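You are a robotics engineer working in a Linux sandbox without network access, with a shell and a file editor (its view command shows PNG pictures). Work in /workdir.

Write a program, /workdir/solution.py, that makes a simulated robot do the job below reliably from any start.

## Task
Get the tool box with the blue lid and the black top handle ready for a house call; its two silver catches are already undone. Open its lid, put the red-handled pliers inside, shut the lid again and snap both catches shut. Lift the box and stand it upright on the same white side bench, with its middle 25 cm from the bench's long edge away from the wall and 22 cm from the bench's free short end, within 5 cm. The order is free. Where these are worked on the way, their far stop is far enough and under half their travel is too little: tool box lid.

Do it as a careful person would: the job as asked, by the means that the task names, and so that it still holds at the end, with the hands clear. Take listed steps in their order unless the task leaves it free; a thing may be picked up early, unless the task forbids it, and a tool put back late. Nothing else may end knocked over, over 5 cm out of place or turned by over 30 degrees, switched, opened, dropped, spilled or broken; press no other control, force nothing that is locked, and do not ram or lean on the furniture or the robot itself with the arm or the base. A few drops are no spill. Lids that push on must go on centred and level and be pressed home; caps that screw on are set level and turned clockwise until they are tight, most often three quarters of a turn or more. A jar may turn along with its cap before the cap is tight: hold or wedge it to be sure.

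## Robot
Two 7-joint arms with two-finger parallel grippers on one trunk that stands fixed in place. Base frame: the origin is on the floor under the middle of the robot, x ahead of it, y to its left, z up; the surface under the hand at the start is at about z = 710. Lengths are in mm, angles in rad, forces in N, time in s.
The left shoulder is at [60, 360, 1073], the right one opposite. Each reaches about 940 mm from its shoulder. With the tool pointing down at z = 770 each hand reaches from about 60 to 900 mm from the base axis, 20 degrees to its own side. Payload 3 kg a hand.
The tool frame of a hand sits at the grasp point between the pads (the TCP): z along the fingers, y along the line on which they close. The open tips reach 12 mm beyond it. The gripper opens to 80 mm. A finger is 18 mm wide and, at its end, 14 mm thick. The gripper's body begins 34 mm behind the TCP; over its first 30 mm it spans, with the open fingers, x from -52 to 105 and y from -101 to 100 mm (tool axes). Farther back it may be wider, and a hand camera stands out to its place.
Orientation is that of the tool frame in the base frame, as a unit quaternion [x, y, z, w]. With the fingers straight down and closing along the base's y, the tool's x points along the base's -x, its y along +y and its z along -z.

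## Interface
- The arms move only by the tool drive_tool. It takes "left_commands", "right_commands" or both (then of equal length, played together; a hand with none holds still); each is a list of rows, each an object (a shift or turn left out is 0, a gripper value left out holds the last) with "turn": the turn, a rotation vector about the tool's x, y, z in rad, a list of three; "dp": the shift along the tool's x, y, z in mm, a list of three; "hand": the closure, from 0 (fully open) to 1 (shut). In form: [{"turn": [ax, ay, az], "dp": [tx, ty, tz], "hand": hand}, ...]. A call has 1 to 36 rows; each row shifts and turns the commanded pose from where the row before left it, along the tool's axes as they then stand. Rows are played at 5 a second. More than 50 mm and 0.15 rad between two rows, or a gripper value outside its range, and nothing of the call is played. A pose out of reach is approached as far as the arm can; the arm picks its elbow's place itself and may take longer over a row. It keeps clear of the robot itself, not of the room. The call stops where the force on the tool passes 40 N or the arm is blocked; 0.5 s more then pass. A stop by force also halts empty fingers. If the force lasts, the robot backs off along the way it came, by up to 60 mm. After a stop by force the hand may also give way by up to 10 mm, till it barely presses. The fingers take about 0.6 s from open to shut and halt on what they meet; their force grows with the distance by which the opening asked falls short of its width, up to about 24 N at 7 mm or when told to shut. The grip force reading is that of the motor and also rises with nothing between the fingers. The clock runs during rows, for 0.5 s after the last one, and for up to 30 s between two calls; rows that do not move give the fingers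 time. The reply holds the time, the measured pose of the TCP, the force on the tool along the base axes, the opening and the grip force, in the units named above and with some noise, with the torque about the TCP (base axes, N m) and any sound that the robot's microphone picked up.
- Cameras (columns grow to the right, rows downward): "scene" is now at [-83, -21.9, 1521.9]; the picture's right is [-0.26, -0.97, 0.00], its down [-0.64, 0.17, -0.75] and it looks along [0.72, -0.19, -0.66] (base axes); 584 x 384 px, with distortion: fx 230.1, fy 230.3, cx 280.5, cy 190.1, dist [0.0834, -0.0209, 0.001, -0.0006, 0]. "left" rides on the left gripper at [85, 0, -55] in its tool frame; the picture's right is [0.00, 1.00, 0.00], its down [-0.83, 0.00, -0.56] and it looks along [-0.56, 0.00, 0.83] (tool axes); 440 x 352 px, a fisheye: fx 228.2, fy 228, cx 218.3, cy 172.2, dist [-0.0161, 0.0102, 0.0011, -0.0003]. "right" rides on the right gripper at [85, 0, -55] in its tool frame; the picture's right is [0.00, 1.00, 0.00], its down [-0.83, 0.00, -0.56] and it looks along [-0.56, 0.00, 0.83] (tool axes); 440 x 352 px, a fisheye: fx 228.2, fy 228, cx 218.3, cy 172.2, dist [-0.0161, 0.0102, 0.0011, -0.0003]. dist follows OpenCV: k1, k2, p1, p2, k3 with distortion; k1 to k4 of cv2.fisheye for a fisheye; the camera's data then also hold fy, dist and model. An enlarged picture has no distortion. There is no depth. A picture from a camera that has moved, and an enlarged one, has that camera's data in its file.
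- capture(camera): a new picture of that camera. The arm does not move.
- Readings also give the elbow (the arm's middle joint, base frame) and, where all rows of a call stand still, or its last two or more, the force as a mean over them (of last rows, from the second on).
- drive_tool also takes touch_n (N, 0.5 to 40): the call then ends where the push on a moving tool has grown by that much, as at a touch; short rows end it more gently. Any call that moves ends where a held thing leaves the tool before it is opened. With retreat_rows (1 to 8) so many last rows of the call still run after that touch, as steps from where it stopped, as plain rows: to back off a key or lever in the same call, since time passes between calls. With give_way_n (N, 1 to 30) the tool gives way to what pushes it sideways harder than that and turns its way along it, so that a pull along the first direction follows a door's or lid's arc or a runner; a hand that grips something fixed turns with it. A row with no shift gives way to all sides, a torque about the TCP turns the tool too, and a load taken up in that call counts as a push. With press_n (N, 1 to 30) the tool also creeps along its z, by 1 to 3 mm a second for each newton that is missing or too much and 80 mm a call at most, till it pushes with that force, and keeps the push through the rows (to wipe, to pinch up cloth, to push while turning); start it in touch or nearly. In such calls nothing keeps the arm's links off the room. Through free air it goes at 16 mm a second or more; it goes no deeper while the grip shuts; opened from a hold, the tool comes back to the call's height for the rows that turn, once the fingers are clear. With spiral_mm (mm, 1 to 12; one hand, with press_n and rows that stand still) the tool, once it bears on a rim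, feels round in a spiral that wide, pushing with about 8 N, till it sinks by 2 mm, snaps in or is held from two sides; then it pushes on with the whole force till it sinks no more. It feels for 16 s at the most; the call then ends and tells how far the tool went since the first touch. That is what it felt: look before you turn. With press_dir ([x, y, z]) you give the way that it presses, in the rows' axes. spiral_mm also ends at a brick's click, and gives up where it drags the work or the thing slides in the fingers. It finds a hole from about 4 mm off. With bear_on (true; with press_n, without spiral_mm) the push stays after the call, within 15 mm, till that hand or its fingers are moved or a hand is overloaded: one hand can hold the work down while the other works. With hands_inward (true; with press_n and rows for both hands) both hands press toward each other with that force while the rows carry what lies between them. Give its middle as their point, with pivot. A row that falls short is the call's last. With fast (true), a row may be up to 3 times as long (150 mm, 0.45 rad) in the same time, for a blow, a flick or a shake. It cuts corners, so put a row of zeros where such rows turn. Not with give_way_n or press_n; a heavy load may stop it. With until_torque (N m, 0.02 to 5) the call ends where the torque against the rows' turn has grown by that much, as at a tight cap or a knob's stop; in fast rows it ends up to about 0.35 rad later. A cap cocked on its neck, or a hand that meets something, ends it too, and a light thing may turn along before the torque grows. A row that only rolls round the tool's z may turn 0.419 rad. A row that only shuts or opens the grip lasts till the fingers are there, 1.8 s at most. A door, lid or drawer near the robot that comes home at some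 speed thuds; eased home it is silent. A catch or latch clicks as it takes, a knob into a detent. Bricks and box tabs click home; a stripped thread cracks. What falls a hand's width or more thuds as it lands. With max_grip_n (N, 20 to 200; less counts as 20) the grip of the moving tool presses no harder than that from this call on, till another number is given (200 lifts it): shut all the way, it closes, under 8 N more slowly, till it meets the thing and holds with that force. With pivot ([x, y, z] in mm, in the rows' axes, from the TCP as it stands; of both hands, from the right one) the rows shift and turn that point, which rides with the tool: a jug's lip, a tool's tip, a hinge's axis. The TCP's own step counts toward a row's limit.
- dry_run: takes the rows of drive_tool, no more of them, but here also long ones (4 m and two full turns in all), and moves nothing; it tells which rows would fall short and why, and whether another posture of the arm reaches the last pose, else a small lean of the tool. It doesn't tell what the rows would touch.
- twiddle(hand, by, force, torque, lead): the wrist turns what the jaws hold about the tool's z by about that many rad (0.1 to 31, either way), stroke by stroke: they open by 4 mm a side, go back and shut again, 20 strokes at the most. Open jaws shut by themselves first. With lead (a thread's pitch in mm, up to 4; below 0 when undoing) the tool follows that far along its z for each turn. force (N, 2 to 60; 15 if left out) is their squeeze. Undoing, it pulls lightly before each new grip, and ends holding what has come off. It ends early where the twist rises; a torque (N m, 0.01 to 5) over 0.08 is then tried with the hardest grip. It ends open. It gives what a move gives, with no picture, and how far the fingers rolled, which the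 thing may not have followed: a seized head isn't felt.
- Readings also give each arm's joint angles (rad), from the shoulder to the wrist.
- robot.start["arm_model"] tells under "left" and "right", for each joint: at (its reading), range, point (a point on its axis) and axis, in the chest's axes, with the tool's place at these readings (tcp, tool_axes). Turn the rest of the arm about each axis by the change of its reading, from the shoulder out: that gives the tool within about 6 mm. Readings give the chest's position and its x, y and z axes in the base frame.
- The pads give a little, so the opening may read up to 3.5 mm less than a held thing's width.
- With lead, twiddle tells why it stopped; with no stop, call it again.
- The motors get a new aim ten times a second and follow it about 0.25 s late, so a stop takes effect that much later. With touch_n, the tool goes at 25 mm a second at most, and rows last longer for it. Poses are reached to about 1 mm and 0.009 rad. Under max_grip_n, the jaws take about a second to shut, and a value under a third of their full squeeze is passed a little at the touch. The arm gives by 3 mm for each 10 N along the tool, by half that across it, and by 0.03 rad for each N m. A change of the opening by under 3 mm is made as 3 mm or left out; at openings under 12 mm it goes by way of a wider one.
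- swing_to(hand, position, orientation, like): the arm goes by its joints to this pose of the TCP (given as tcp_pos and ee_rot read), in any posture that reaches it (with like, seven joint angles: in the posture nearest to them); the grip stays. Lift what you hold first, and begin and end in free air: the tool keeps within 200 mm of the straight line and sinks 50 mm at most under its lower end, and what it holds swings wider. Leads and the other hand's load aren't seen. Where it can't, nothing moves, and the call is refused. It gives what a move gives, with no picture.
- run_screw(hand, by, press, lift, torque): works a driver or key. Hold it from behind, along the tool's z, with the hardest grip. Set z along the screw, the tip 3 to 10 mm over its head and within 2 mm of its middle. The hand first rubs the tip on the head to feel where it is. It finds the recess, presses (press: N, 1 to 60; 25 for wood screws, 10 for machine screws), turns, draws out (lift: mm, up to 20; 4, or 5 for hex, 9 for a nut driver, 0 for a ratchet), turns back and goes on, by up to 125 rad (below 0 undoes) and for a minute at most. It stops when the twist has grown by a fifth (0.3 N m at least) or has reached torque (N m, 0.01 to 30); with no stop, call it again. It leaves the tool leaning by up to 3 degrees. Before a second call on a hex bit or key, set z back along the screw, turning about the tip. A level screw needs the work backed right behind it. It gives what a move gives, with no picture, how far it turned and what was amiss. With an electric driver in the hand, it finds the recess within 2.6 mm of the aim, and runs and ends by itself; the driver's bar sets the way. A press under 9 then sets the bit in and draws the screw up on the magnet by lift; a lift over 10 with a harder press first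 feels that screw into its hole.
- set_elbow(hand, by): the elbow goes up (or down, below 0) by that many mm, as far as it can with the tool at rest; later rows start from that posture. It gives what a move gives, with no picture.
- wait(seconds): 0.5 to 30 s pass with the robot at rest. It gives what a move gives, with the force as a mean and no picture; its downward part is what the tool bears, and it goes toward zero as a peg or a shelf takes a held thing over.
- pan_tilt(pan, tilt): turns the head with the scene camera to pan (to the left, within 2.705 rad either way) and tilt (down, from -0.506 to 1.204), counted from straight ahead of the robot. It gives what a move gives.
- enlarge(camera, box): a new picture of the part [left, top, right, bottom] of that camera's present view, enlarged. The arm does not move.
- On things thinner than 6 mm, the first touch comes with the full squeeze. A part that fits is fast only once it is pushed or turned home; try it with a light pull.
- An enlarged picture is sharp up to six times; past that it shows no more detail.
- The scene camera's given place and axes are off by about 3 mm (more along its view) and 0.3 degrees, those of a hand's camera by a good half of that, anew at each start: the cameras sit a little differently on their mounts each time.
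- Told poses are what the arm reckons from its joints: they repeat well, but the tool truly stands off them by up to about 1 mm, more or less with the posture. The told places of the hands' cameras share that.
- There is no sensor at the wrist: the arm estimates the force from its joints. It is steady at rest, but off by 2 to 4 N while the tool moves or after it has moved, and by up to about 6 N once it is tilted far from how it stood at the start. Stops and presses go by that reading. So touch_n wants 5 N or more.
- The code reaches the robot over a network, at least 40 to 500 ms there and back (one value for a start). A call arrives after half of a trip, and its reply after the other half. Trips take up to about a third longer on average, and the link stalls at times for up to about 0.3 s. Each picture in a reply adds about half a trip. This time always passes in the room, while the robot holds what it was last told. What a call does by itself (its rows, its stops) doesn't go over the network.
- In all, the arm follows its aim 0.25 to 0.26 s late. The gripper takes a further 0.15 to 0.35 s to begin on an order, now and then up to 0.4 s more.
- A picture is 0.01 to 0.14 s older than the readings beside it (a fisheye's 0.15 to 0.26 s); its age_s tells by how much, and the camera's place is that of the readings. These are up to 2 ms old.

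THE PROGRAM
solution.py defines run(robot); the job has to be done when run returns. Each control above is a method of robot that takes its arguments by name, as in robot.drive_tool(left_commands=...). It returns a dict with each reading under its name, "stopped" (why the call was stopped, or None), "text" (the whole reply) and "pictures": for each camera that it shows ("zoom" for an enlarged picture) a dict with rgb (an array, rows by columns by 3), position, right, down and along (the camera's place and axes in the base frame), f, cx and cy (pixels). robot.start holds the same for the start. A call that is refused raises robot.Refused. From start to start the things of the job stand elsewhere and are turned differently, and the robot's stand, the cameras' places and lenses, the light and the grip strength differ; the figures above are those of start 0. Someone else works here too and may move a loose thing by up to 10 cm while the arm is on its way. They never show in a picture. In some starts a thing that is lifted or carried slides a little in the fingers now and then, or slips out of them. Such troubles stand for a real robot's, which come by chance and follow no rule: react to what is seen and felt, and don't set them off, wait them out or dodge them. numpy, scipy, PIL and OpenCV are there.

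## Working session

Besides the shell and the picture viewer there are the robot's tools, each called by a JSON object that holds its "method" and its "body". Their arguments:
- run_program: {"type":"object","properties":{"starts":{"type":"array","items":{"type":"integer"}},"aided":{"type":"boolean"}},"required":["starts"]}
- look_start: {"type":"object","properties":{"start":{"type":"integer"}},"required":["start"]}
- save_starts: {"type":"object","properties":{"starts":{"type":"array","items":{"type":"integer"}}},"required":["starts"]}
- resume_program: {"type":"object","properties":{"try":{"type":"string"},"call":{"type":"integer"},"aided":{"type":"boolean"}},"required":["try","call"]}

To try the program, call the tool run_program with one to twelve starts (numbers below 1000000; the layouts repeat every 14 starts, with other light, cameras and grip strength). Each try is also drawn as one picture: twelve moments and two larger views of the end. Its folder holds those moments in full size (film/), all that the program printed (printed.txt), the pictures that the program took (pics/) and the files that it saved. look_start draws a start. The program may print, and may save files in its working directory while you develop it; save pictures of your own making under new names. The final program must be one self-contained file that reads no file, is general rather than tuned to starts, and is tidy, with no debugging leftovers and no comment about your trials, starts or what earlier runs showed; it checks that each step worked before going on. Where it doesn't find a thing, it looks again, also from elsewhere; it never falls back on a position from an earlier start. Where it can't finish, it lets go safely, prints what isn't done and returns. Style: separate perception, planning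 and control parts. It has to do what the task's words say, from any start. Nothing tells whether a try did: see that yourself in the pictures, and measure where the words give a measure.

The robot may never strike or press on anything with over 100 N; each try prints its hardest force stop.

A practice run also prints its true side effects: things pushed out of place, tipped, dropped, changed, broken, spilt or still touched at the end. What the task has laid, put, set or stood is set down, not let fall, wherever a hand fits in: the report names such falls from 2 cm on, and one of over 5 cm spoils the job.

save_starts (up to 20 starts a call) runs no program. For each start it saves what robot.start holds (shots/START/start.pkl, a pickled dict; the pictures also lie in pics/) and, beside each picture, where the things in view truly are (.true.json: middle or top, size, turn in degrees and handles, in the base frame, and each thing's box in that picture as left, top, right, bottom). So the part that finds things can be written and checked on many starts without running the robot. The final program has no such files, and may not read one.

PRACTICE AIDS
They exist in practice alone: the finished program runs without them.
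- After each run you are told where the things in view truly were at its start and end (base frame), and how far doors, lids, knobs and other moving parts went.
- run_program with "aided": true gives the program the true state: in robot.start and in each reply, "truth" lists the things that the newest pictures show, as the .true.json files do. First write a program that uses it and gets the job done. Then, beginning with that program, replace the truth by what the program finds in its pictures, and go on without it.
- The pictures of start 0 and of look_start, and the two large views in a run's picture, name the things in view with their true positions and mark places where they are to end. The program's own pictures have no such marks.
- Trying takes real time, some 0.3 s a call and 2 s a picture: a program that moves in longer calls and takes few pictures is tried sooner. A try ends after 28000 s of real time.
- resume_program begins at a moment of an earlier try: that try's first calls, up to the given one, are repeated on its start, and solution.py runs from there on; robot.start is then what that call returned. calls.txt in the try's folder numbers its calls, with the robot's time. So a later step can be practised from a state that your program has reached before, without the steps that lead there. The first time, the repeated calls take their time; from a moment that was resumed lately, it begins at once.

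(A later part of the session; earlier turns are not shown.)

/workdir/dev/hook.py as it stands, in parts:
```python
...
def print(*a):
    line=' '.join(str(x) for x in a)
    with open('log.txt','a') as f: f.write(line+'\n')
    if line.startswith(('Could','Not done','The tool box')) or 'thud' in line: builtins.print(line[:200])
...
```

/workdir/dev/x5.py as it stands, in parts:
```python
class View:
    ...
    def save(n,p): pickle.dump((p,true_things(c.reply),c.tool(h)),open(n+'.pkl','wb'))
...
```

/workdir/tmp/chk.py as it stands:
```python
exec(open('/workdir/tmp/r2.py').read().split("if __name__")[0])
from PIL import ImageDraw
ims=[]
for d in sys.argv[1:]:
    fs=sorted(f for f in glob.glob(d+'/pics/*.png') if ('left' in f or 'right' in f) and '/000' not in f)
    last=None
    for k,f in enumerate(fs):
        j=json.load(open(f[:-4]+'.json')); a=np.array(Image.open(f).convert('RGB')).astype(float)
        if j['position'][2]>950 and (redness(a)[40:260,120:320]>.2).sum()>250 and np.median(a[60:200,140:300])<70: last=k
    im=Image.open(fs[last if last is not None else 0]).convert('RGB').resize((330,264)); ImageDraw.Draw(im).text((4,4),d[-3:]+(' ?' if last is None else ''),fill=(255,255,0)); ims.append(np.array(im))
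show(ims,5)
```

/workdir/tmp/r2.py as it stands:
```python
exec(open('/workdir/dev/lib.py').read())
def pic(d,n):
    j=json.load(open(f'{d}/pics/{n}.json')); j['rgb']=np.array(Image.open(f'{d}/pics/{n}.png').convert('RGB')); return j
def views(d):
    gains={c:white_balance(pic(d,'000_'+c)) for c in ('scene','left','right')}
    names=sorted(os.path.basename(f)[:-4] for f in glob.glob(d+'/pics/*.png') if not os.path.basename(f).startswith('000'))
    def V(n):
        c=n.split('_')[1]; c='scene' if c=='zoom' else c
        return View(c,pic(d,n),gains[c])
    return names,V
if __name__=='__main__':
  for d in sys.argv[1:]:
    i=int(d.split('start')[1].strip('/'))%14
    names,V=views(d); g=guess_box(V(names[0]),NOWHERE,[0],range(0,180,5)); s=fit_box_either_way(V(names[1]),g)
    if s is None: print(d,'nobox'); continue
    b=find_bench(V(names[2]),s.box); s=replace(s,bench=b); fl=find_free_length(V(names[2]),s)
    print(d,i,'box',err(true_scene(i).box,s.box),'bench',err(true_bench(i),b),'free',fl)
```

View /workdir/tmp/v.png

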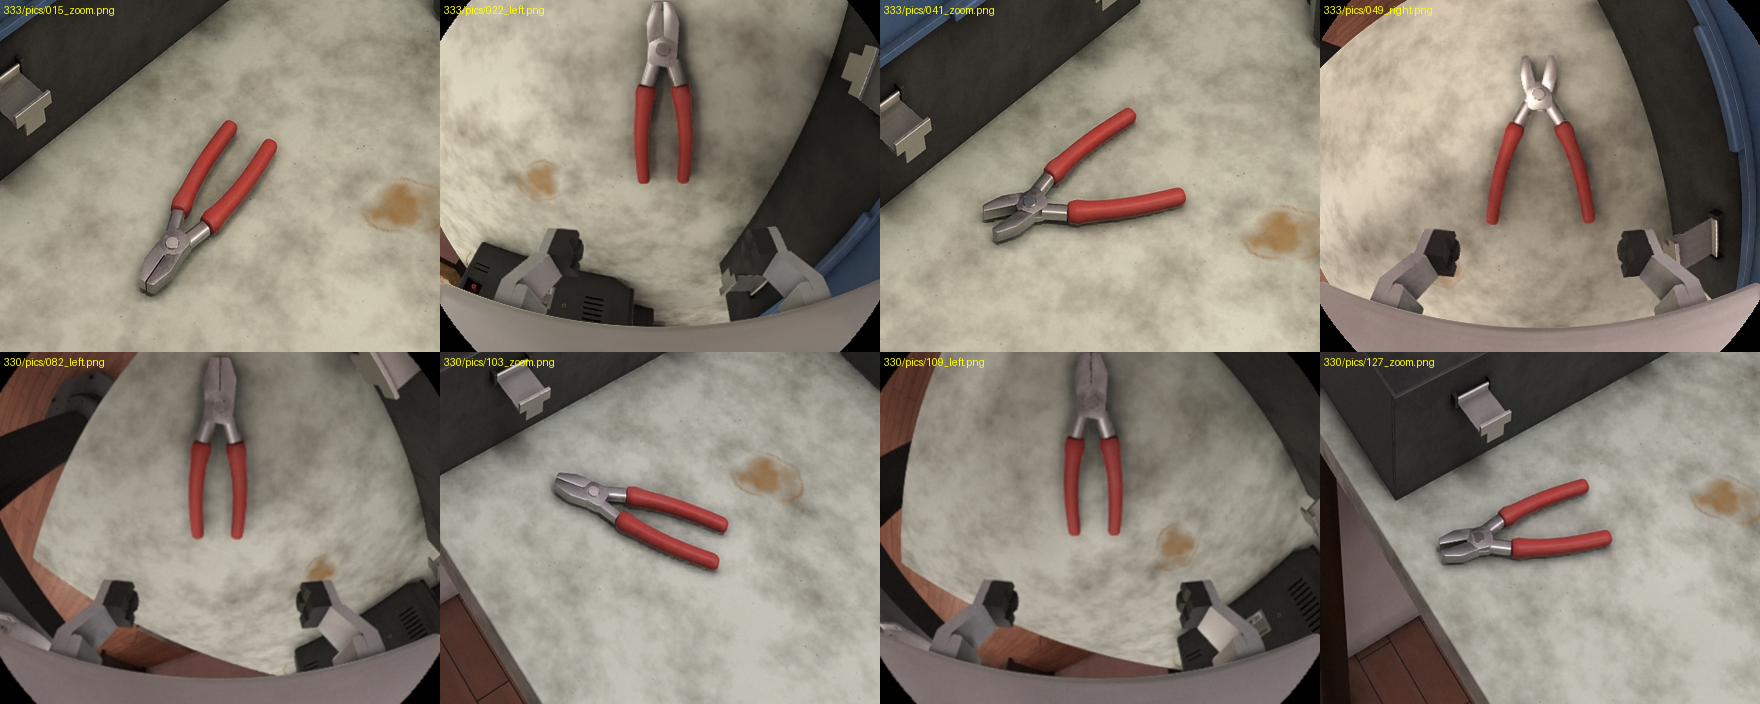

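{"method": "run_program", "body": {"starts": [400,401,402,403,404,405,406,407,408,409,410,411]}}

```text
start 400: the program ran to its end; ended at 451 s after 186 calls; force stops 0; side effects: none; picture: runs/077_start400/film.png
truly, at the start (base frame, mm): tool box lid middle [839.0, 160.0, 874.0], turned to -0.0 degrees (shut 0.0, open 105.0); pliers middle [590.0, 117.0, 718.0], turned 90.0 degrees; tool box middle [838.0, 159.0, 771.0], turned -45.0 degrees; left tool box catch middle [669.0, 149.0, 796.0], turned to 90.0 degrees (shut 0.0, open 90.0); right tool box catch middle [828.0, -10.0, 796.0], turned to 90.0 degrees (shut 0.0, open 90.0); white side bench top [601.0, -35.0, 710.0], turned -135.0 degrees
truly, at the end (base frame, mm): tool box lid middle [585.0, -86.0, 874.0], turned to -0.0 degrees (shut 0.0, open 105.0); tool box middle [584.0, -87.0, 771.0], turned -45.0 degrees; left tool box catch middle [430.0, -82.0, 828.0], turned to 0.0 degrees (shut 0.0, open 90.0); right tool box catch middle [588.0, -241.0, 828.0], turned to 0.0 degrees (shut 0.0, open 90.0); white side bench top [601.0, -35.0, 710.0], turned -135.0 degrees
truly, parts that move: tool box lid turns from 0 (shut) to 105 (open) degrees: -0 at the start, -0 to 105 on the way, -0 at the end; left tool box catch turns from 0 (shut) to 90 (open) degrees: 90 at the start, -0 to 90 on the way, 0 at the end; right tool box catch turns from 0 (shut) to 90 (open) degrees: 90 at the start, -0 to 90 on the way, 0 at the end
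Could not put the pliers in: the fingers met something on the way to their hold
The tool box is packed, latched and in its place.

start 401: the program ran to its end; ended at 259 s after 123 calls; force stops 0; side effects: none; picture: runs/077_start401/film.png
truly, at the start (base frame, mm): tool box lid middle [745.0, 93.0, 874.0], turned to -0.0 degrees (shut 0.0, open 105.0); pliers middle [472.0, -192.0, 718.0], turned -104.0 degrees; tool box middle [745.0, 94.0, 771.0], turned -146.0 degrees; left tool box catch middle [766.0, 261.0, 796.0], turned to 90.0 degrees (shut 0.0, open 90.0); right tool box catch middle [581.0, 136.0, 796.0], turned to 90.0 degrees (shut 0.0, open 90.0); white side bench top [601.0, -35.0, 710.0], turned -135.0 degrees
truly, at the end (base frame, mm): tool box lid middle [583.0, -83.0, 874.0], turned to -0.0 degrees (shut 0.0, open 105.0); tool box middle [582.0, -83.0, 771.0], turned -135.0 degrees; left tool box catch middle [587.0, 71.0, 828.0], turned to 0.0 degrees (shut 0.0, open 90.0); right tool box catch middle [428.0, -86.0, 828.0], turned to 0.0 degrees (shut 0.0, open 90.0)
truly, parts that move: tool box lid turns from 0 (shut) to 105 (open) degrees: -0 at the start, -0 to 105 on the way, -0 at the end; left tool box catch turns from 0 (shut) to 90 (open) degrees: 90 at the start, -0 to 90 on the way, 0 at the end; right tool box catch turns from 0 (shut) to 90 (open) degrees: 90 at the start, -0 to 90 on the way, 0 at the end
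The tool box is packed, latched and in its place.

start 402: the program ran to its end; ended at 457 s after 195 calls; force stops 0; side effects: none; picture: runs/077_start402/film.png
truly, at the start (base frame, mm): tool box lid middle [823.0, 144.0, 874.0], turned to -0.0 degrees (shut 0.0, open 105.0); pliers middle [402.0, -55.0, 718.0], turned 41.0 degrees; tool box middle [822.0, 143.0, 771.0], turned -45.0 degrees; left tool box catch middle [653.0, 133.0, 796.0], turned to 90.0 degrees (shut 0.0, open 90.0); right tool box catch middle [811.0, -26.0, 796.0], turned to 90.0 degrees (shut 0.0, open 90.0); white side bench top [601.0, -35.0, 710.0], turned -135.0 degrees
truly, at the end (base frame, mm): tool box lid middle [576.0, -83.0, 874.0], turned to -0.0 degrees (shut 0.0, open 105.0); tool box middle [575.0, -84.0, 771.0], turned -45.0 degrees; left tool box catch middle [421.0, -80.0, 828.0], turned to 0.0 degrees (shut 0.0, open 90.0); right tool box catch middle [579.0, -238.0, 828.0], turned to 0.0 degrees (shut 0.0, open 90.0); white side bench top [601.0, -35.0, 710.0], turned -135.0 degrees
truly, parts that move: tool box lid turns from 0 (shut) to 105 (open) degrees: -0 at the start, -0 to 105 on the way, -0 at the end; left tool box catch turns from 0 (shut) to 90 (open) degrees: 90 at the start, -0 to 90 on the way, 0 at the end; right tool box catch turns from 0 (shut) to 90 (open) degrees: 90 at the start, -0 to 90 on the way, 0 at the end
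Could not put the pliers in: stopped in row 11 (left hand): the held thing left the tool; the commanded pose is now the measured one
Could not put the pliers in: stopped in row 15 (left hand): the held thing left the tool; the commanded pose is now the measured one
The tool box is packed, latched and in its place.

start 403: the program ran to its end; ended at 480 s after 202 calls; force stops 0; side effects: none; picture: runs/077_start403/film.png
truly, at the start (base frame, mm): tool box lid middle [878.0, 200.0, 874.0], turned to -0.0 degrees (shut 0.0, open 105.0); pliers middle [688.0, 52.0, 718.0], turned 149.0 degrees; tool box middle [878.0, 199.0, 771.0], turned -45.0 degrees; left tool box catch middle [709.0, 188.0, 796.0], turned to 90.0 degrees (shut 0.0, open 90.0); right tool box catch middle [867.0, 30.0, 796.0], turned to 90.0 degrees (shut 0.0, open 90.0); white side bench top [601.0, -35.0, 710.0], turned -135.0 degrees
truly, at the end (base frame, mm): tool box lid middle [580.0, -87.0, 874.0], turned to -0.0 degrees (shut 0.0, open 105.0); tool box middle [579.0, -88.0, 771.0], turned -45.0 degrees; left tool box catch middle [425.0, -83.0, 828.0], turned to 0.0 degrees (shut 0.0, open 90.0); right tool box catch middle [583.0, -242.0, 828.0], turned to 0.0 degrees (shut 0.0, open 90.0); white side bench top [601.0, -35.0, 710.0], turned -135.0 degrees
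truly, parts that move: tool box lid turns from 0 (shut) to 105 (open) degrees: -0 at the start, -0 to 105 on the way, -0 at the end; left tool box catch turns from 0 (shut) to 90 (open) degrees: 90 at the start, -0 to 90 on the way, 0 at the end; right tool box catch turns from 0 (shut) to 90 (open) degrees: 90 at the start, -0 to 90 on the way, 0 at the end
Could not open the lid: the fingers met something on the way to their hold
The tool box is packed, latched and in its place.

start 404: the program ran to its end; ended at 453 s after 207 calls; force stops 0; side effects: none; picture: runs/077_start404/film.png
truly, at the start (base frame, mm): tool box lid middle [818.0, 25.0, 874.0], turned to -0.0 degrees (shut 0.0, open 105.0); pliers middle [352.0, -116.0, 718.0], turned 113.0 degrees; tool box middle [817.0, 26.0, 771.0], turned -121.0 degrees; left tool box catch middle [766.0, 187.0, 796.0], turned to 90.0 degrees (shut 0.0, open 90.0); right tool box catch middle [651.0, -5.0, 796.0], turned to 90.0 degrees (shut 0.0, open 90.0); white side bench top [566.0, -71.0, 710.0], turned -135.0 degrees
truly, at the end (base frame, mm): tool box lid middle [552.0, -114.0, 874.0], turned to -0.0 degrees (shut 0.0, open 105.0); tool box middle [552.0, -113.0, 771.0], turned -135.0 degrees; left tool box catch middle [556.0, 41.0, 828.0], turned to 0.0 degrees (shut 0.0, open 90.0); right tool box catch middle [397.0, -118.0, 828.0], turned to 0.0 degrees (shut 0.0, open 90.0); white side bench top [566.0, -71.0, 710.0], turned -135.0 degrees
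truly, parts that move: tool box lid turns from 0 (shut) to 105 (open) degrees: -0 at the start, -0 to 105 on the way, -0 at the end; left tool box catch turns from 0 (shut) to 90 (open) degrees: 90 at the start, -0 to 90 on the way, 0 at the end; right tool box catch turns from 0 (shut) to 90 (open) degrees: 90 at the start, -0 to 90 on the way, 0 at the end
Could not put the pliers in: stopped in row 6 (left hand): the held thing left the tool; the commanded pose is now the measured one
Could not put the pliers in: stopped in row 34 (left hand): the held thing left the tool; the commanded pose is now the measured one
Could not put the pliers in: the fingers met something on the way to their hold
The tool box is packed, latched and in its place.

start 405: the program ran to its end; ended at 290 s after 135 calls; force stops 0; side effects: none; picture: runs/077_start405/film.png
truly, at the start (base frame, mm): tool box lid middle [767.0, 105.0, 874.0], turned to -0.0 degrees (shut 0.0, open 105.0); pliers middle [527.0, -210.0, 718.0], turned -150.0 degrees; tool box middle [766.0, 104.0, 771.0], turned -33.0 degrees; left tool box catch middle [603.0, 59.0, 796.0], turned to 90.0 degrees (shut 0.0, open 90.0); right tool box catch middle [791.0, -63.0, 796.0], turned to 90.0 degrees (shut 0.0, open 90.0); white side bench top [636.0, -71.0, 710.0], turned -135.0 degrees
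truly, at the end (base frame, mm): tool box lid middle [615.0, -129.0, 874.0], turned to -0.0 degrees (shut 0.0, open 105.0); tool box middle [614.0, -130.0, 771.0], turned -46.0 degrees; left tool box catch middle [460.0, -124.0, 828.0], turned to 0.0 degrees (shut 0.0, open 90.0); right tool box catch middle [616.0, -284.0, 828.0], turned to 0.0 degrees (shut 0.0, open 90.0); white side bench top [636.0, -71.0, 710.0], turned -135.0 degrees
truly, parts that move: tool box lid turns from 0 (shut) to 105 (open) degrees: -0 at the start, -0 to 105 on the way, -0 at the end; left tool box catch turns from 0 (shut) to 90 (open) degrees: 90 at the start, -0 to 90 on the way, 0 at the end; right tool box catch turns from 0 (shut) to 90 (open) degrees: 90 at the start, -0 to 90 on the way, 0 at the end
The tool box is packed, latched and in its place.

start 406: the program ran to its end; ended at 340 s after 142 calls; force stops 0; side effects: none; picture: runs/077_start406/film.png
truly, at the start (base frame, mm): tool box lid middle [670.0, 80.0, 874.0], turned to -0.0 degrees (shut 0.0, open 105.0); pliers middle [594.0, -231.0, 718.0], turned 126.0 degrees; tool box middle [669.0, 80.0, 771.0], turned -133.0 degrees; left tool box catch middle [651.0, 249.0, 796.0], turned to 90.0 degrees (shut 0.0, open 90.0); right tool box catch middle [500.0, 84.0, 796.0], turned to 90.0 degrees (shut 0.0, open 90.0)
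truly, at the end (base frame, mm): tool box lid middle [581.0, -88.0, 874.0], turned to -0.0 degrees (shut 0.0, open 105.0); tool box middle [580.0, -88.0, 771.0], turned -136.0 degrees; left tool box catch middle [587.0, 67.0, 828.0], turned to 0.0 degrees (shut 0.0, open 90.0); right tool box catch middle [426.0, -89.0, 828.0], turned to 0.0 degrees (shut 0.0, open 90.0)
truly, parts that move: tool box lid turns from 0 (shut) to 105 (open) degrees: -0 at the start, -0 to 105 on the way, -0 at the end; left tool box catch turns from 0 (shut) to 90 (open) degrees: 90 at the start, -0 to 90 on the way, 0 at the end; right tool box catch turns from 0 (shut) to 90 (open) degrees: 90 at the start, -0 to 90 on the way, 0 at the end
The tool box is packed, latched and in its place.

start 407: the program ran to its end; ended at 301 s after 140 calls; force stops 0; side effects: none; picture: runs/077_start407/film.png
truly, at the start (base frame, mm): tool box lid middle [823.0, 73.0, 874.0], turned to -0.0 degrees (shut 0.0, open 105.0); pliers middle [463.0, -81.0, 718.0], turned 52.0 degrees; tool box middle [822.0, 73.0, 771.0], turned -45.0 degrees; left tool box catch middle [653.0, 62.0, 796.0], turned to 90.0 degrees (shut 0.0, open 90.0); right tool box catch middle [811.0, -96.0, 796.0], turned to 90.0 degrees (shut 0.0, open 90.0); white side bench top [530.0, -177.0, 710.0], turned -135.0 degrees; portable television middle [760.0, -430.0, 835.0], turned -135.0 degrees; small black monitor middle [890.0, -458.0, 910.0], turned -135.0 degrees
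truly, at the end (base frame, mm): tool box lid middle [512.0, -233.0, 874.0], turned to -0.0 degrees (shut 0.0, open 105.0); tool box middle [511.0, -233.0, 771.0], turned -46.0 degrees; left tool box catch middle [357.0, -228.0, 828.0], turned to 0.0 degrees (shut 0.0, open 90.0); right tool box catch middle [514.0, -388.0, 828.0], turned to 0.0 degrees (shut 0.0, open 90.0); white side bench top [530.0, -177.0, 710.0], turned -135.0 degrees
truly, parts that move: tool box lid turns from 0 (shut) to 105 (open) degrees: -0 at the start, -0 to 105 on the way, -0 at the end; left tool box catch turns from 0 (shut) to 90 (open) degrees: 90 at the start, -0 to 90 on the way, 0 at the end; right tool box catch turns from 0 (shut) to 90 (open) degrees: 90 at the start, -0 to 90 on the way, 0 at the end
The tool box is packed, latched and in its place.

start 408: the program ran to its end; ended at 269 s after 124 calls; force stops 0; side effects: none; picture: runs/077_start408/film.png
truly, at the start (base frame, mm): tool box lid middle [699.0, 102.0, 874.0], turned to -0.0 degrees (shut 0.0, open 105.0); pliers middle [390.0, -222.0, 718.0], turned 75.0 degrees; tool box middle [698.0, 101.0, 771.0], turned -45.0 degrees; left tool box catch middle [529.0, 91.0, 796.0], turned to 90.0 degrees (shut 0.0, open 90.0); right tool box catch middle [687.0, -67.0, 796.0], turned to 90.0 degrees (shut 0.0, open 90.0); white side bench top [566.0, -71.0, 710.0], turned -135.0 degrees
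truly, at the end (base frame, mm): tool box lid middle [540.0, -122.0, 874.0], turned to -0.0 degrees (shut 0.0, open 105.0); tool box middle [539.0, -123.0, 771.0], turned -45.0 degrees; left tool box catch middle [385.0, -118.0, 828.0], turned to 0.0 degrees (shut 0.0, open 90.0); right tool box catch middle [543.0, -277.0, 828.0], turned to 0.0 degrees (shut 0.0, open 90.0); white side bench top [566.0, -71.0, 710.0], turned -135.0 degrees
truly, parts that move: tool box lid turns from 0 (shut) to 105 (open) degrees: -0 at the start, -0 to 105 on the way, -0 at the end; left tool box catch turns from 0 (shut) to 90 (open) degrees: 90 at the start, -0 to 90 on the way, 0 at the end; right tool box catch turns from 0 (shut) to 90 (open) degrees: 90 at the start, -0 to 90 on the way, 0 at the end
The tool box is packed, latched and in its place.

start 409: the program ran to its end; ended at 681 s after 274 calls; force stops 0; side effects: none; picture: runs/077_start409/film.png
truly, at the start (base frame, mm): tool box lid middle [779.0, -61.0, 874.0], turned to -0.0 degrees (shut 0.0, open 105.0); pliers middle [417.0, -50.0, 718.0], turned 70.0 degrees; tool box middle [779.0, -60.0, 771.0], turned -134.0 degrees; left tool box catch middle [766.0, 108.0, 796.0], turned to 90.0 degrees (shut 0.0, open 90.0); right tool box catch middle [610.0, -52.0, 796.0], turned to 90.0 degrees (shut 0.0, open 90.0); white side bench top [636.0, 0.0, 710.0], turned -135.0 degrees
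truly, at the end (base frame, mm): tool box lid middle [611.0, -47.0, 874.0], turned to -0.0 degrees (shut 0.0, open 105.0); tool box middle [610.0, -47.0, 771.0], turned -135.0 degrees; left tool box catch middle [614.0, 108.0, 828.0], turned to 0.0 degrees (shut 0.0, open 90.0); right tool box catch middle [456.0, -51.0, 828.0], turned to 0.0 degrees (shut 0.0, open 90.0); white side bench top [636.0, 0.0, 710.0], turned -135.0 degrees
truly, parts that move: tool box lid turns from 0 (shut) to 105 (open) degrees: -0 at the start, -0 to 105 on the way, -0 at the end; left tool box catch turns from 0 (shut) to 90 (open) degrees: 90 at the start, -0 to 90 on the way, 0 at the end; right tool box catch turns from 0 (shut) to 90 (open) degrees: 90 at the start, -0 to 90 on the way, 0 at the end
Could not put the pliers in: stopped in row 7 (left hand): the held thing left the tool; the commanded pose is now the measured one
Could not put the pliers in: stopped in row 11 (right hand): the held thing left the tool; the commanded pose is now the measured one
The tool box is packed, latched and in its place.

start 410: the program ran to its end; ended at 299 s after 129 calls; force stops 0; side effects: none; picture: runs/077_start410/film.png
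truly, at the start (base frame, mm): tool box lid middle [736.0, 57.0, 874.0], turned to -0.0 degrees (shut 0.0, open 105.0); pliers middle [515.0, -53.0, 718.0], turned -6.0 degrees; tool box middle [736.0, 57.0, 771.0], turned -58.0 degrees; left tool box catch middle [569.0, 85.0, 796.0], turned to 90.0 degrees (shut 0.0, open 90.0); right tool box catch middle [687.0, -105.0, 796.0], turned to 90.0 degrees (shut 0.0, open 90.0); white side bench top [566.0, -71.0, 710.0], turned -135.0 degrees; portable television middle [795.0, -324.0, 835.0], turned -135.0 degrees; small black monitor middle [925.0, -352.0, 910.0], turned -135.0 degrees
truly, at the end (base frame, mm): tool box lid middle [543.0, -127.0, 874.0], turned to -0.0 degrees (shut 0.0, open 105.0); tool box middle [543.0, -128.0, 771.0], turned -46.0 degrees; left tool box catch middle [388.0, -122.0, 828.0], turned to 0.0 degrees (shut 0.0, open 90.0); right tool box catch middle [545.0, -282.0, 828.0], turned to 0.0 degrees (shut 0.0, open 90.0); white side bench top [566.0, -71.0, 710.0], turned -135.0 degrees
truly, parts that move: tool box lid turns from 0 (shut) to 105 (open) degrees: -0 at the start, -0 to 105 on the way, -0 at the end; left tool box catch turns from 0 (shut) to 90 (open) degrees: 90 at the start, -0 to 90 on the way, 0 at the end; right tool box catch turns from 0 (shut) to 90 (open) degrees: 90 at the start, -0 to 90 on the way, 0 at the end
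The tool box is packed, latched and in its place.

start 411: the program ran to its end; ended at 296 s after 135 calls; force stops 0; side effects: none; picture: runs/077_start411/film.png
truly, at the start (base frame, mm): tool box lid middle [686.0, 225.0, 874.0], turned to -0.0 degrees (shut 0.0, open 105.0); pliers middle [609.0, -180.0, 718.0], turned -161.0 degrees; tool box middle [686.0, 225.0, 771.0], turned -122.0 degrees; left tool box catch middle [637.0, 388.0, 796.0], turned to 90.0 degrees (shut 0.0, open 90.0); right tool box catch middle [518.0, 198.0, 796.0], turned to 90.0 degrees (shut 0.0, open 90.0); white side bench top [566.0, 0.0, 710.0], turned -135.0 degrees
truly, at the end (base frame, mm): tool box lid middle [547.0, -44.0, 874.0], turned to -0.0 degrees (shut 0.0, open 105.0); tool box middle [547.0, -44.0, 771.0], turned -136.0 degrees; left tool box catch middle [553.0, 110.0, 828.0], turned to 0.0 degrees (shut 0.0, open 90.0); right tool box catch middle [392.0, -46.0, 828.0], turned to 0.0 degrees (shut 0.0, open 90.0)
truly, parts that move: tool box lid turns from 0 (shut) to 105 (open) degrees: -0 at the start, -0 to 105 on the way, -0 at the end; left tool box catch turns from 0 (shut) to 90 (open) degrees: 90 at the start, -0 to 90 on the way, 0 at the end; right tool box catch turns from 0 (shut) to 90 (open) degrees: 90 at the start, 0 to 90 on the way, 0 at the end
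The tool box is packed, latched and in its place.
```

```bash
cd /workdir && python3 tmp/chk.py runs/077_start* && python3 - <<'E'
import numpy as np
G={0:(580,-85),6:(580,-85),8:(580,-85),9:(580,-85),10:(580,-85),11:(580,-85),1:(509,-226),2:(544,-120),4:(544,-120),12:(544,-120),3:(615,-49),7:(615,-49),5:(544,-49),13:(615,-120)}
E={329:(609,-49),330:(581,-93),331:(578,-84),332:(582,-95),333:(578,-93),334:(546,-121),335:(613,-130),400:(584,-87),401:(582,-83),402:(575,-84),403:(579,-88),404:(552,-113),405:(614,-130),406:(580,-88),407:(511,-233),408:(539,-123),409:(610,-47),410:(543,-128),411:(547,-44)}
print({s:round(float(np.hypot(*(np.array(p)-G[s%14]))),1) for s,p in E.items()})
E
for d in runs/07[567]_start*; do n=$(grep -c "left the tool" $d/printed.txt); m=$(grep -c -E "met something|missed their" $d/printed.txt); o=$(grep "Could not" $d/printed.txt | grep -v -c -E "left the tool|met something|missed their"); echo "$d slips=$n missed=$m other=$o"; done; cmp solution.py tmp/solution_075.py && echo unchanged
```

```text
{329: 6.0, 330: 8.1, 331: 2.2, 332: 10.2, 333: 8.2, 334: 2.2, 335: 10.2, 400: 4.5, 401: 2.8, 402: 5.1, 403: 3.2, 404: 10.6, 405: 10.0, 406: 3.0, 407: 7.3, 408: 5.8, 409: 5.4, 410: 8.1, 411: 5.8}
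runs/075_start322 slips=0 missed=0 other=0
runs/075_start323 slips=1 missed=0 other=0
runs/075_start324 slips=0 missed=0 other=0
runs/075_start325 slips=0 missed=0 other=0
runs/075_start326 slips=0 missed=0 other=0
runs/075_start327 slips=0 missed=0 other=0
runs/075_start328 slips=0 missed=0 other=0
runs/076_start329 slips=0 missed=0 other=0
runs/076_start330 slips=1 missed=1 other=0
runs/076_start331 slips=0 missed=0 other=0
runs/076_start332 slips=0 missed=0 other=0
runs/076_start333 slips=1 missed=1 other=0
runs/076_start334 slips=0 missed=0 other=0
runs/076_start335 slips=0 missed=0 other=0
runs/077_start400 slips=0 missed=1 other=0
runs/077_start401 slips=0 missed=0 other=0
runs/077_start402 slips=2 missed=0 other=0
runs/077_start403 slips=0 missed=1 other=0
runs/077_start404 slips=2 missed=1 other=0
runs/077_start405 slips=0 missed=0 other=0
runs/077_start406 slips=0 missed=0 other=0
runs/077_start407 slips=0 missed=0 other=0
runs/077_start408 slips=0 missed=0 other=0
runs/077_start409 slips=2 missed=0 other=0
runs/077_start410 slips=0 missed=0 other=0
runs/077_start411 slips=0 missed=0 other=0
unchanged
```

View /workdir/tmp/v.png

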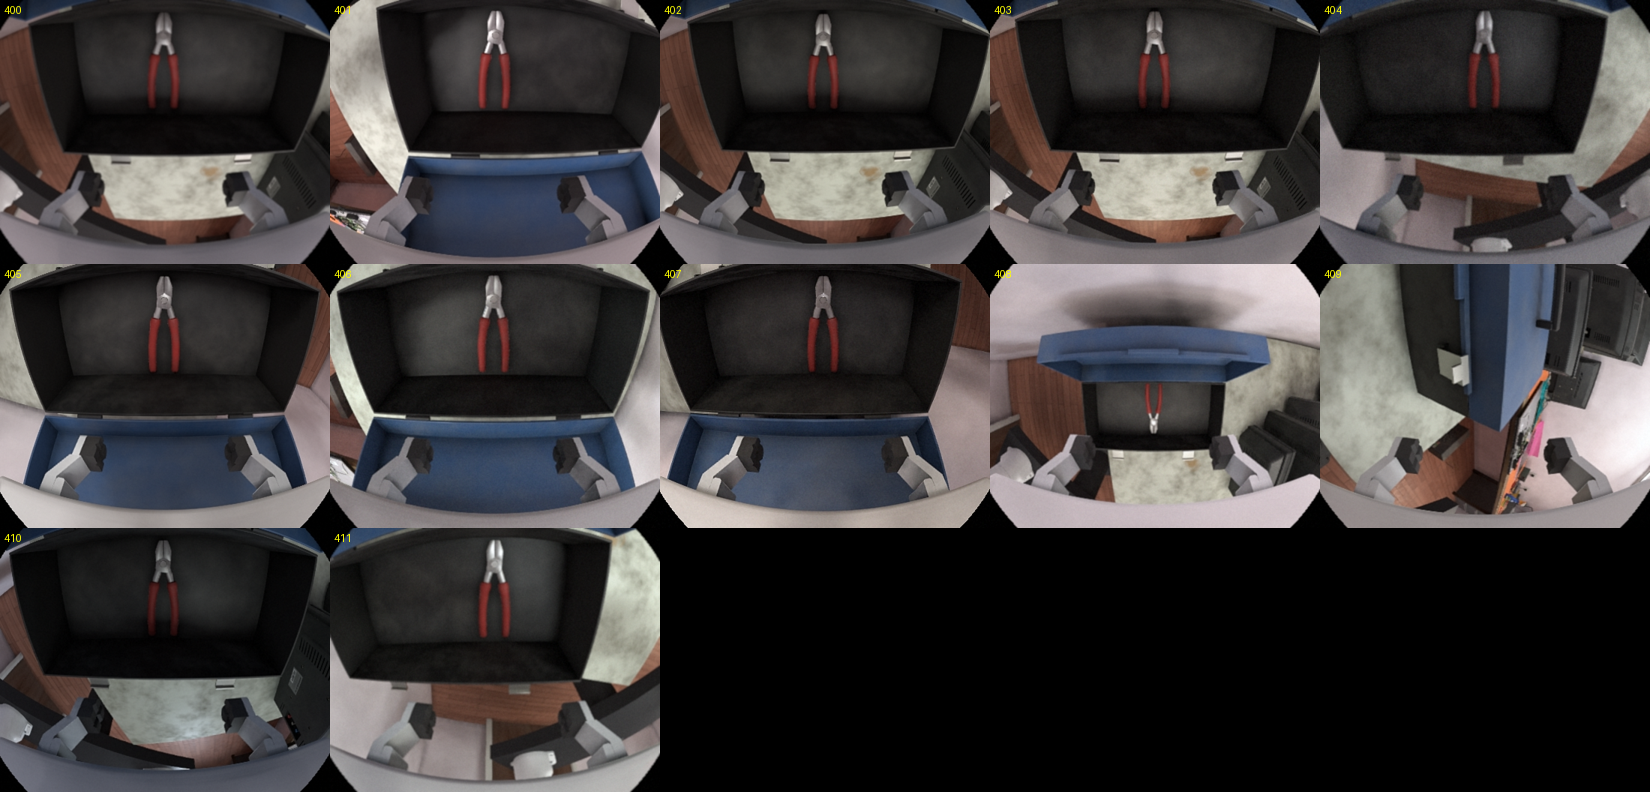

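View /workdir/runs/077_start409/film.png

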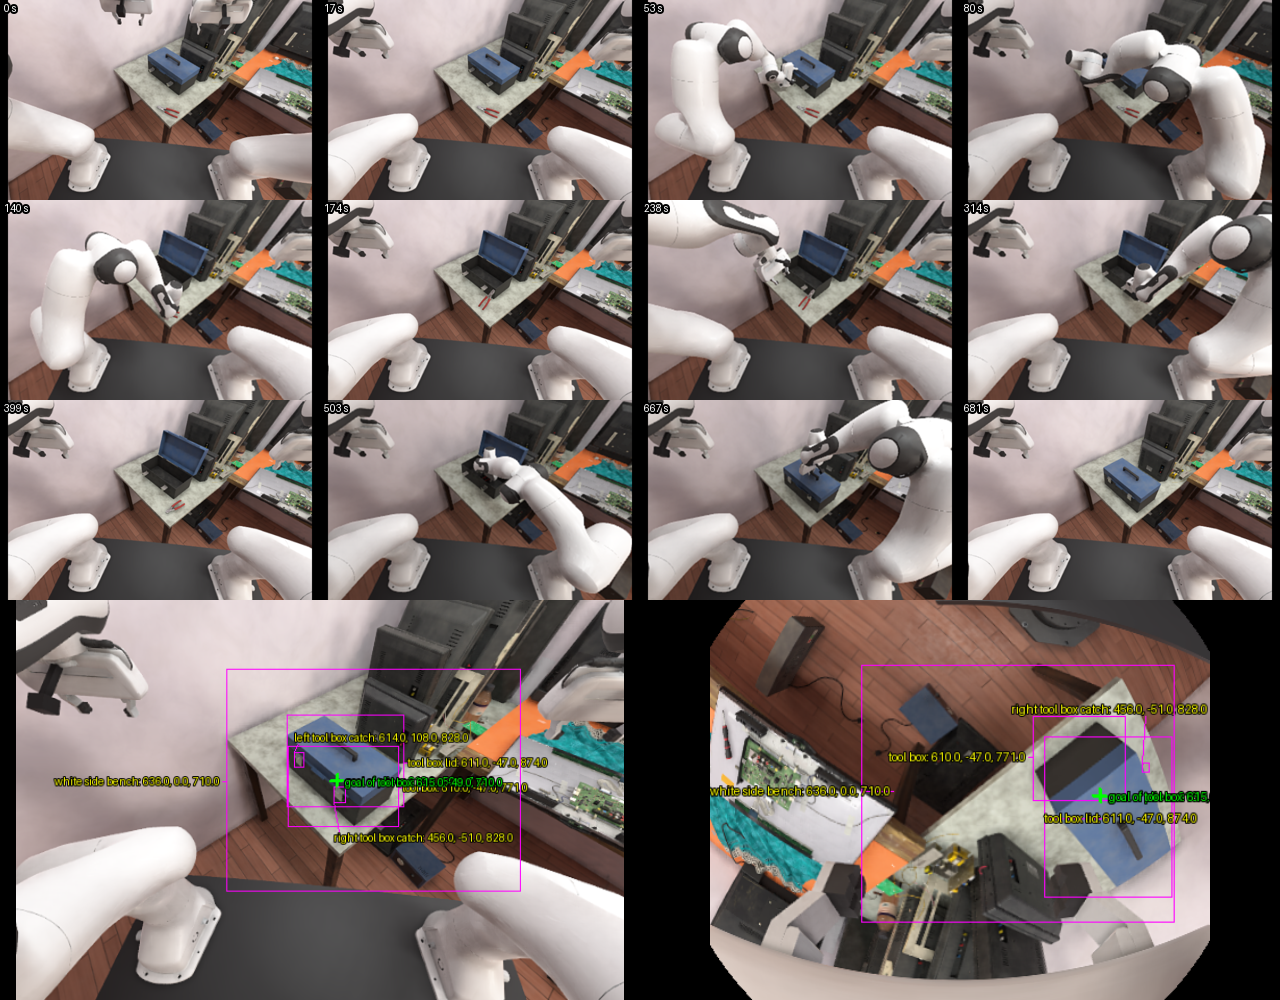

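```bash
cd /workdir && python3 - <<'E'
from PIL import Image, ImageDraw
import glob
fs=sorted(f for f in glob.glob('runs/077_start409/pics/*.png') if 'left' in f or 'right' in f)[-15:]
W=Image.new('RGB',(1650,792))
for i,f in enumerate(fs):
    im=Image.open(f).convert('RGB').resize((330,264)); ImageDraw.Draw(im).text((4,4),f.split('/')[-1],fill=(255,255,0)); W.paste(im,(330*(i%5),264*(i//5)))
W.save('tmp/v.png')
E
python3 -m py_compile solution.py && grep -n -E "open\(|pickle|truth|\.save|imwrite|start [0-9]" solution.py; head -20 solution.py
```

```text
1141:def with_lid_open(planner, scene):
1674:        opened = with_lid_open(self.planner, self.scene)
"""Put the pliers into the tool box, shut and latch it, and carry it to its place on the bench.

Lengths are in mm and poses are 4 x 4 matrices in the base frame. The bench's frame has its origin
on the free corner of the top, x along the long edge and y along the short end, toward the wall.
The box's frame has its origin under the box's middle, with x toward the catches.
"""
import itertools
from collections import Counter, namedtuple
from contextlib import contextmanager, suppress
from dataclasses import dataclass, replace
from functools import partial

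import cv2
import numpy as np
from scipy.ndimage import map_coordinates
from scipy.optimize import least_squares
from scipy.spatial.transform import Rotation

# ------------------------------------------------------------------------------------------------
# The job and the sizes of the things
```

View /workdir/tmp/v.png

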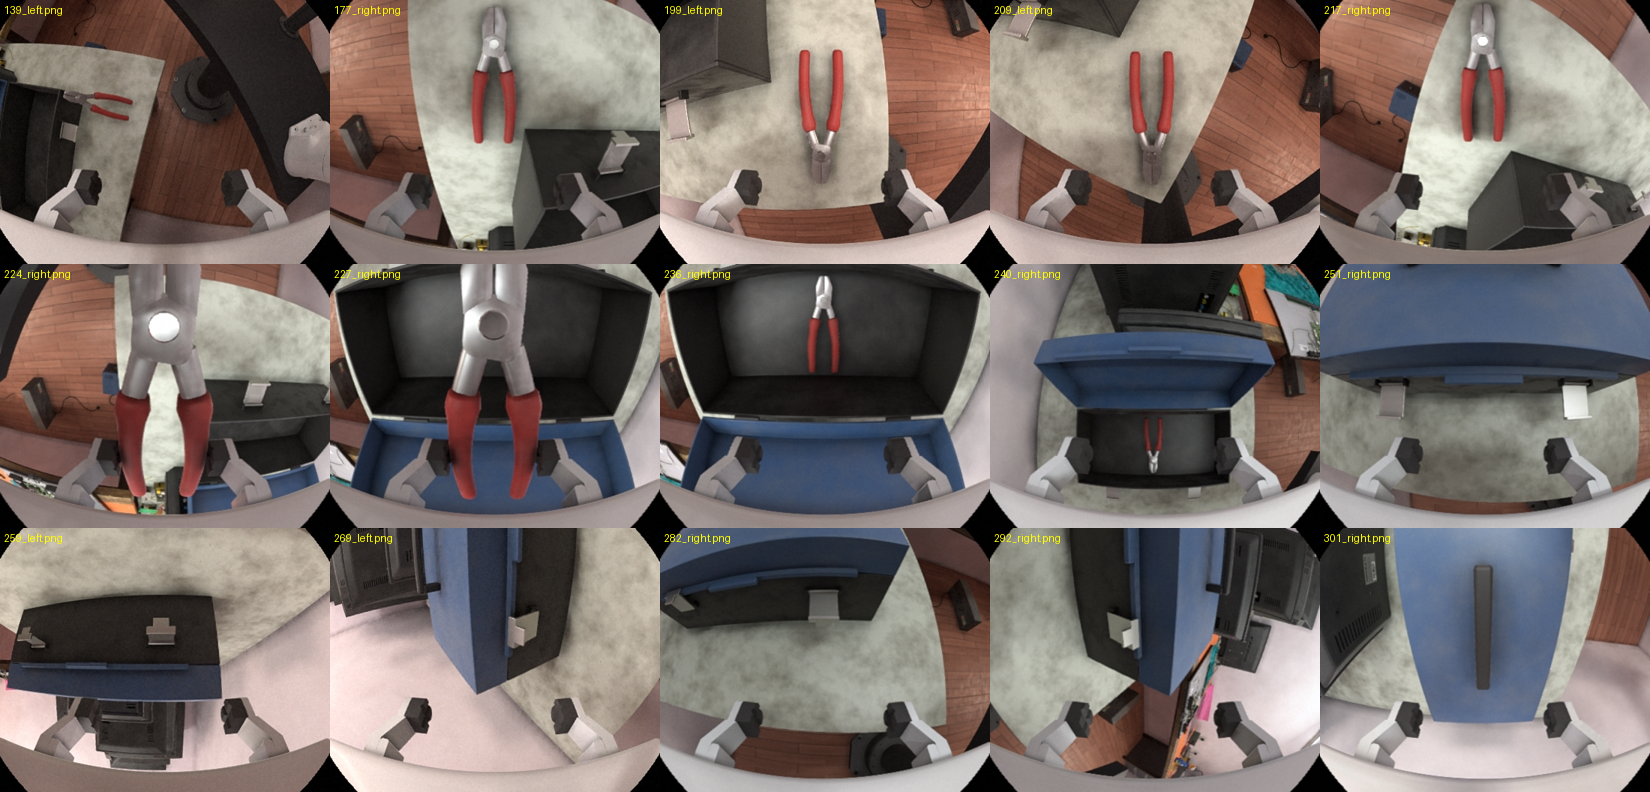

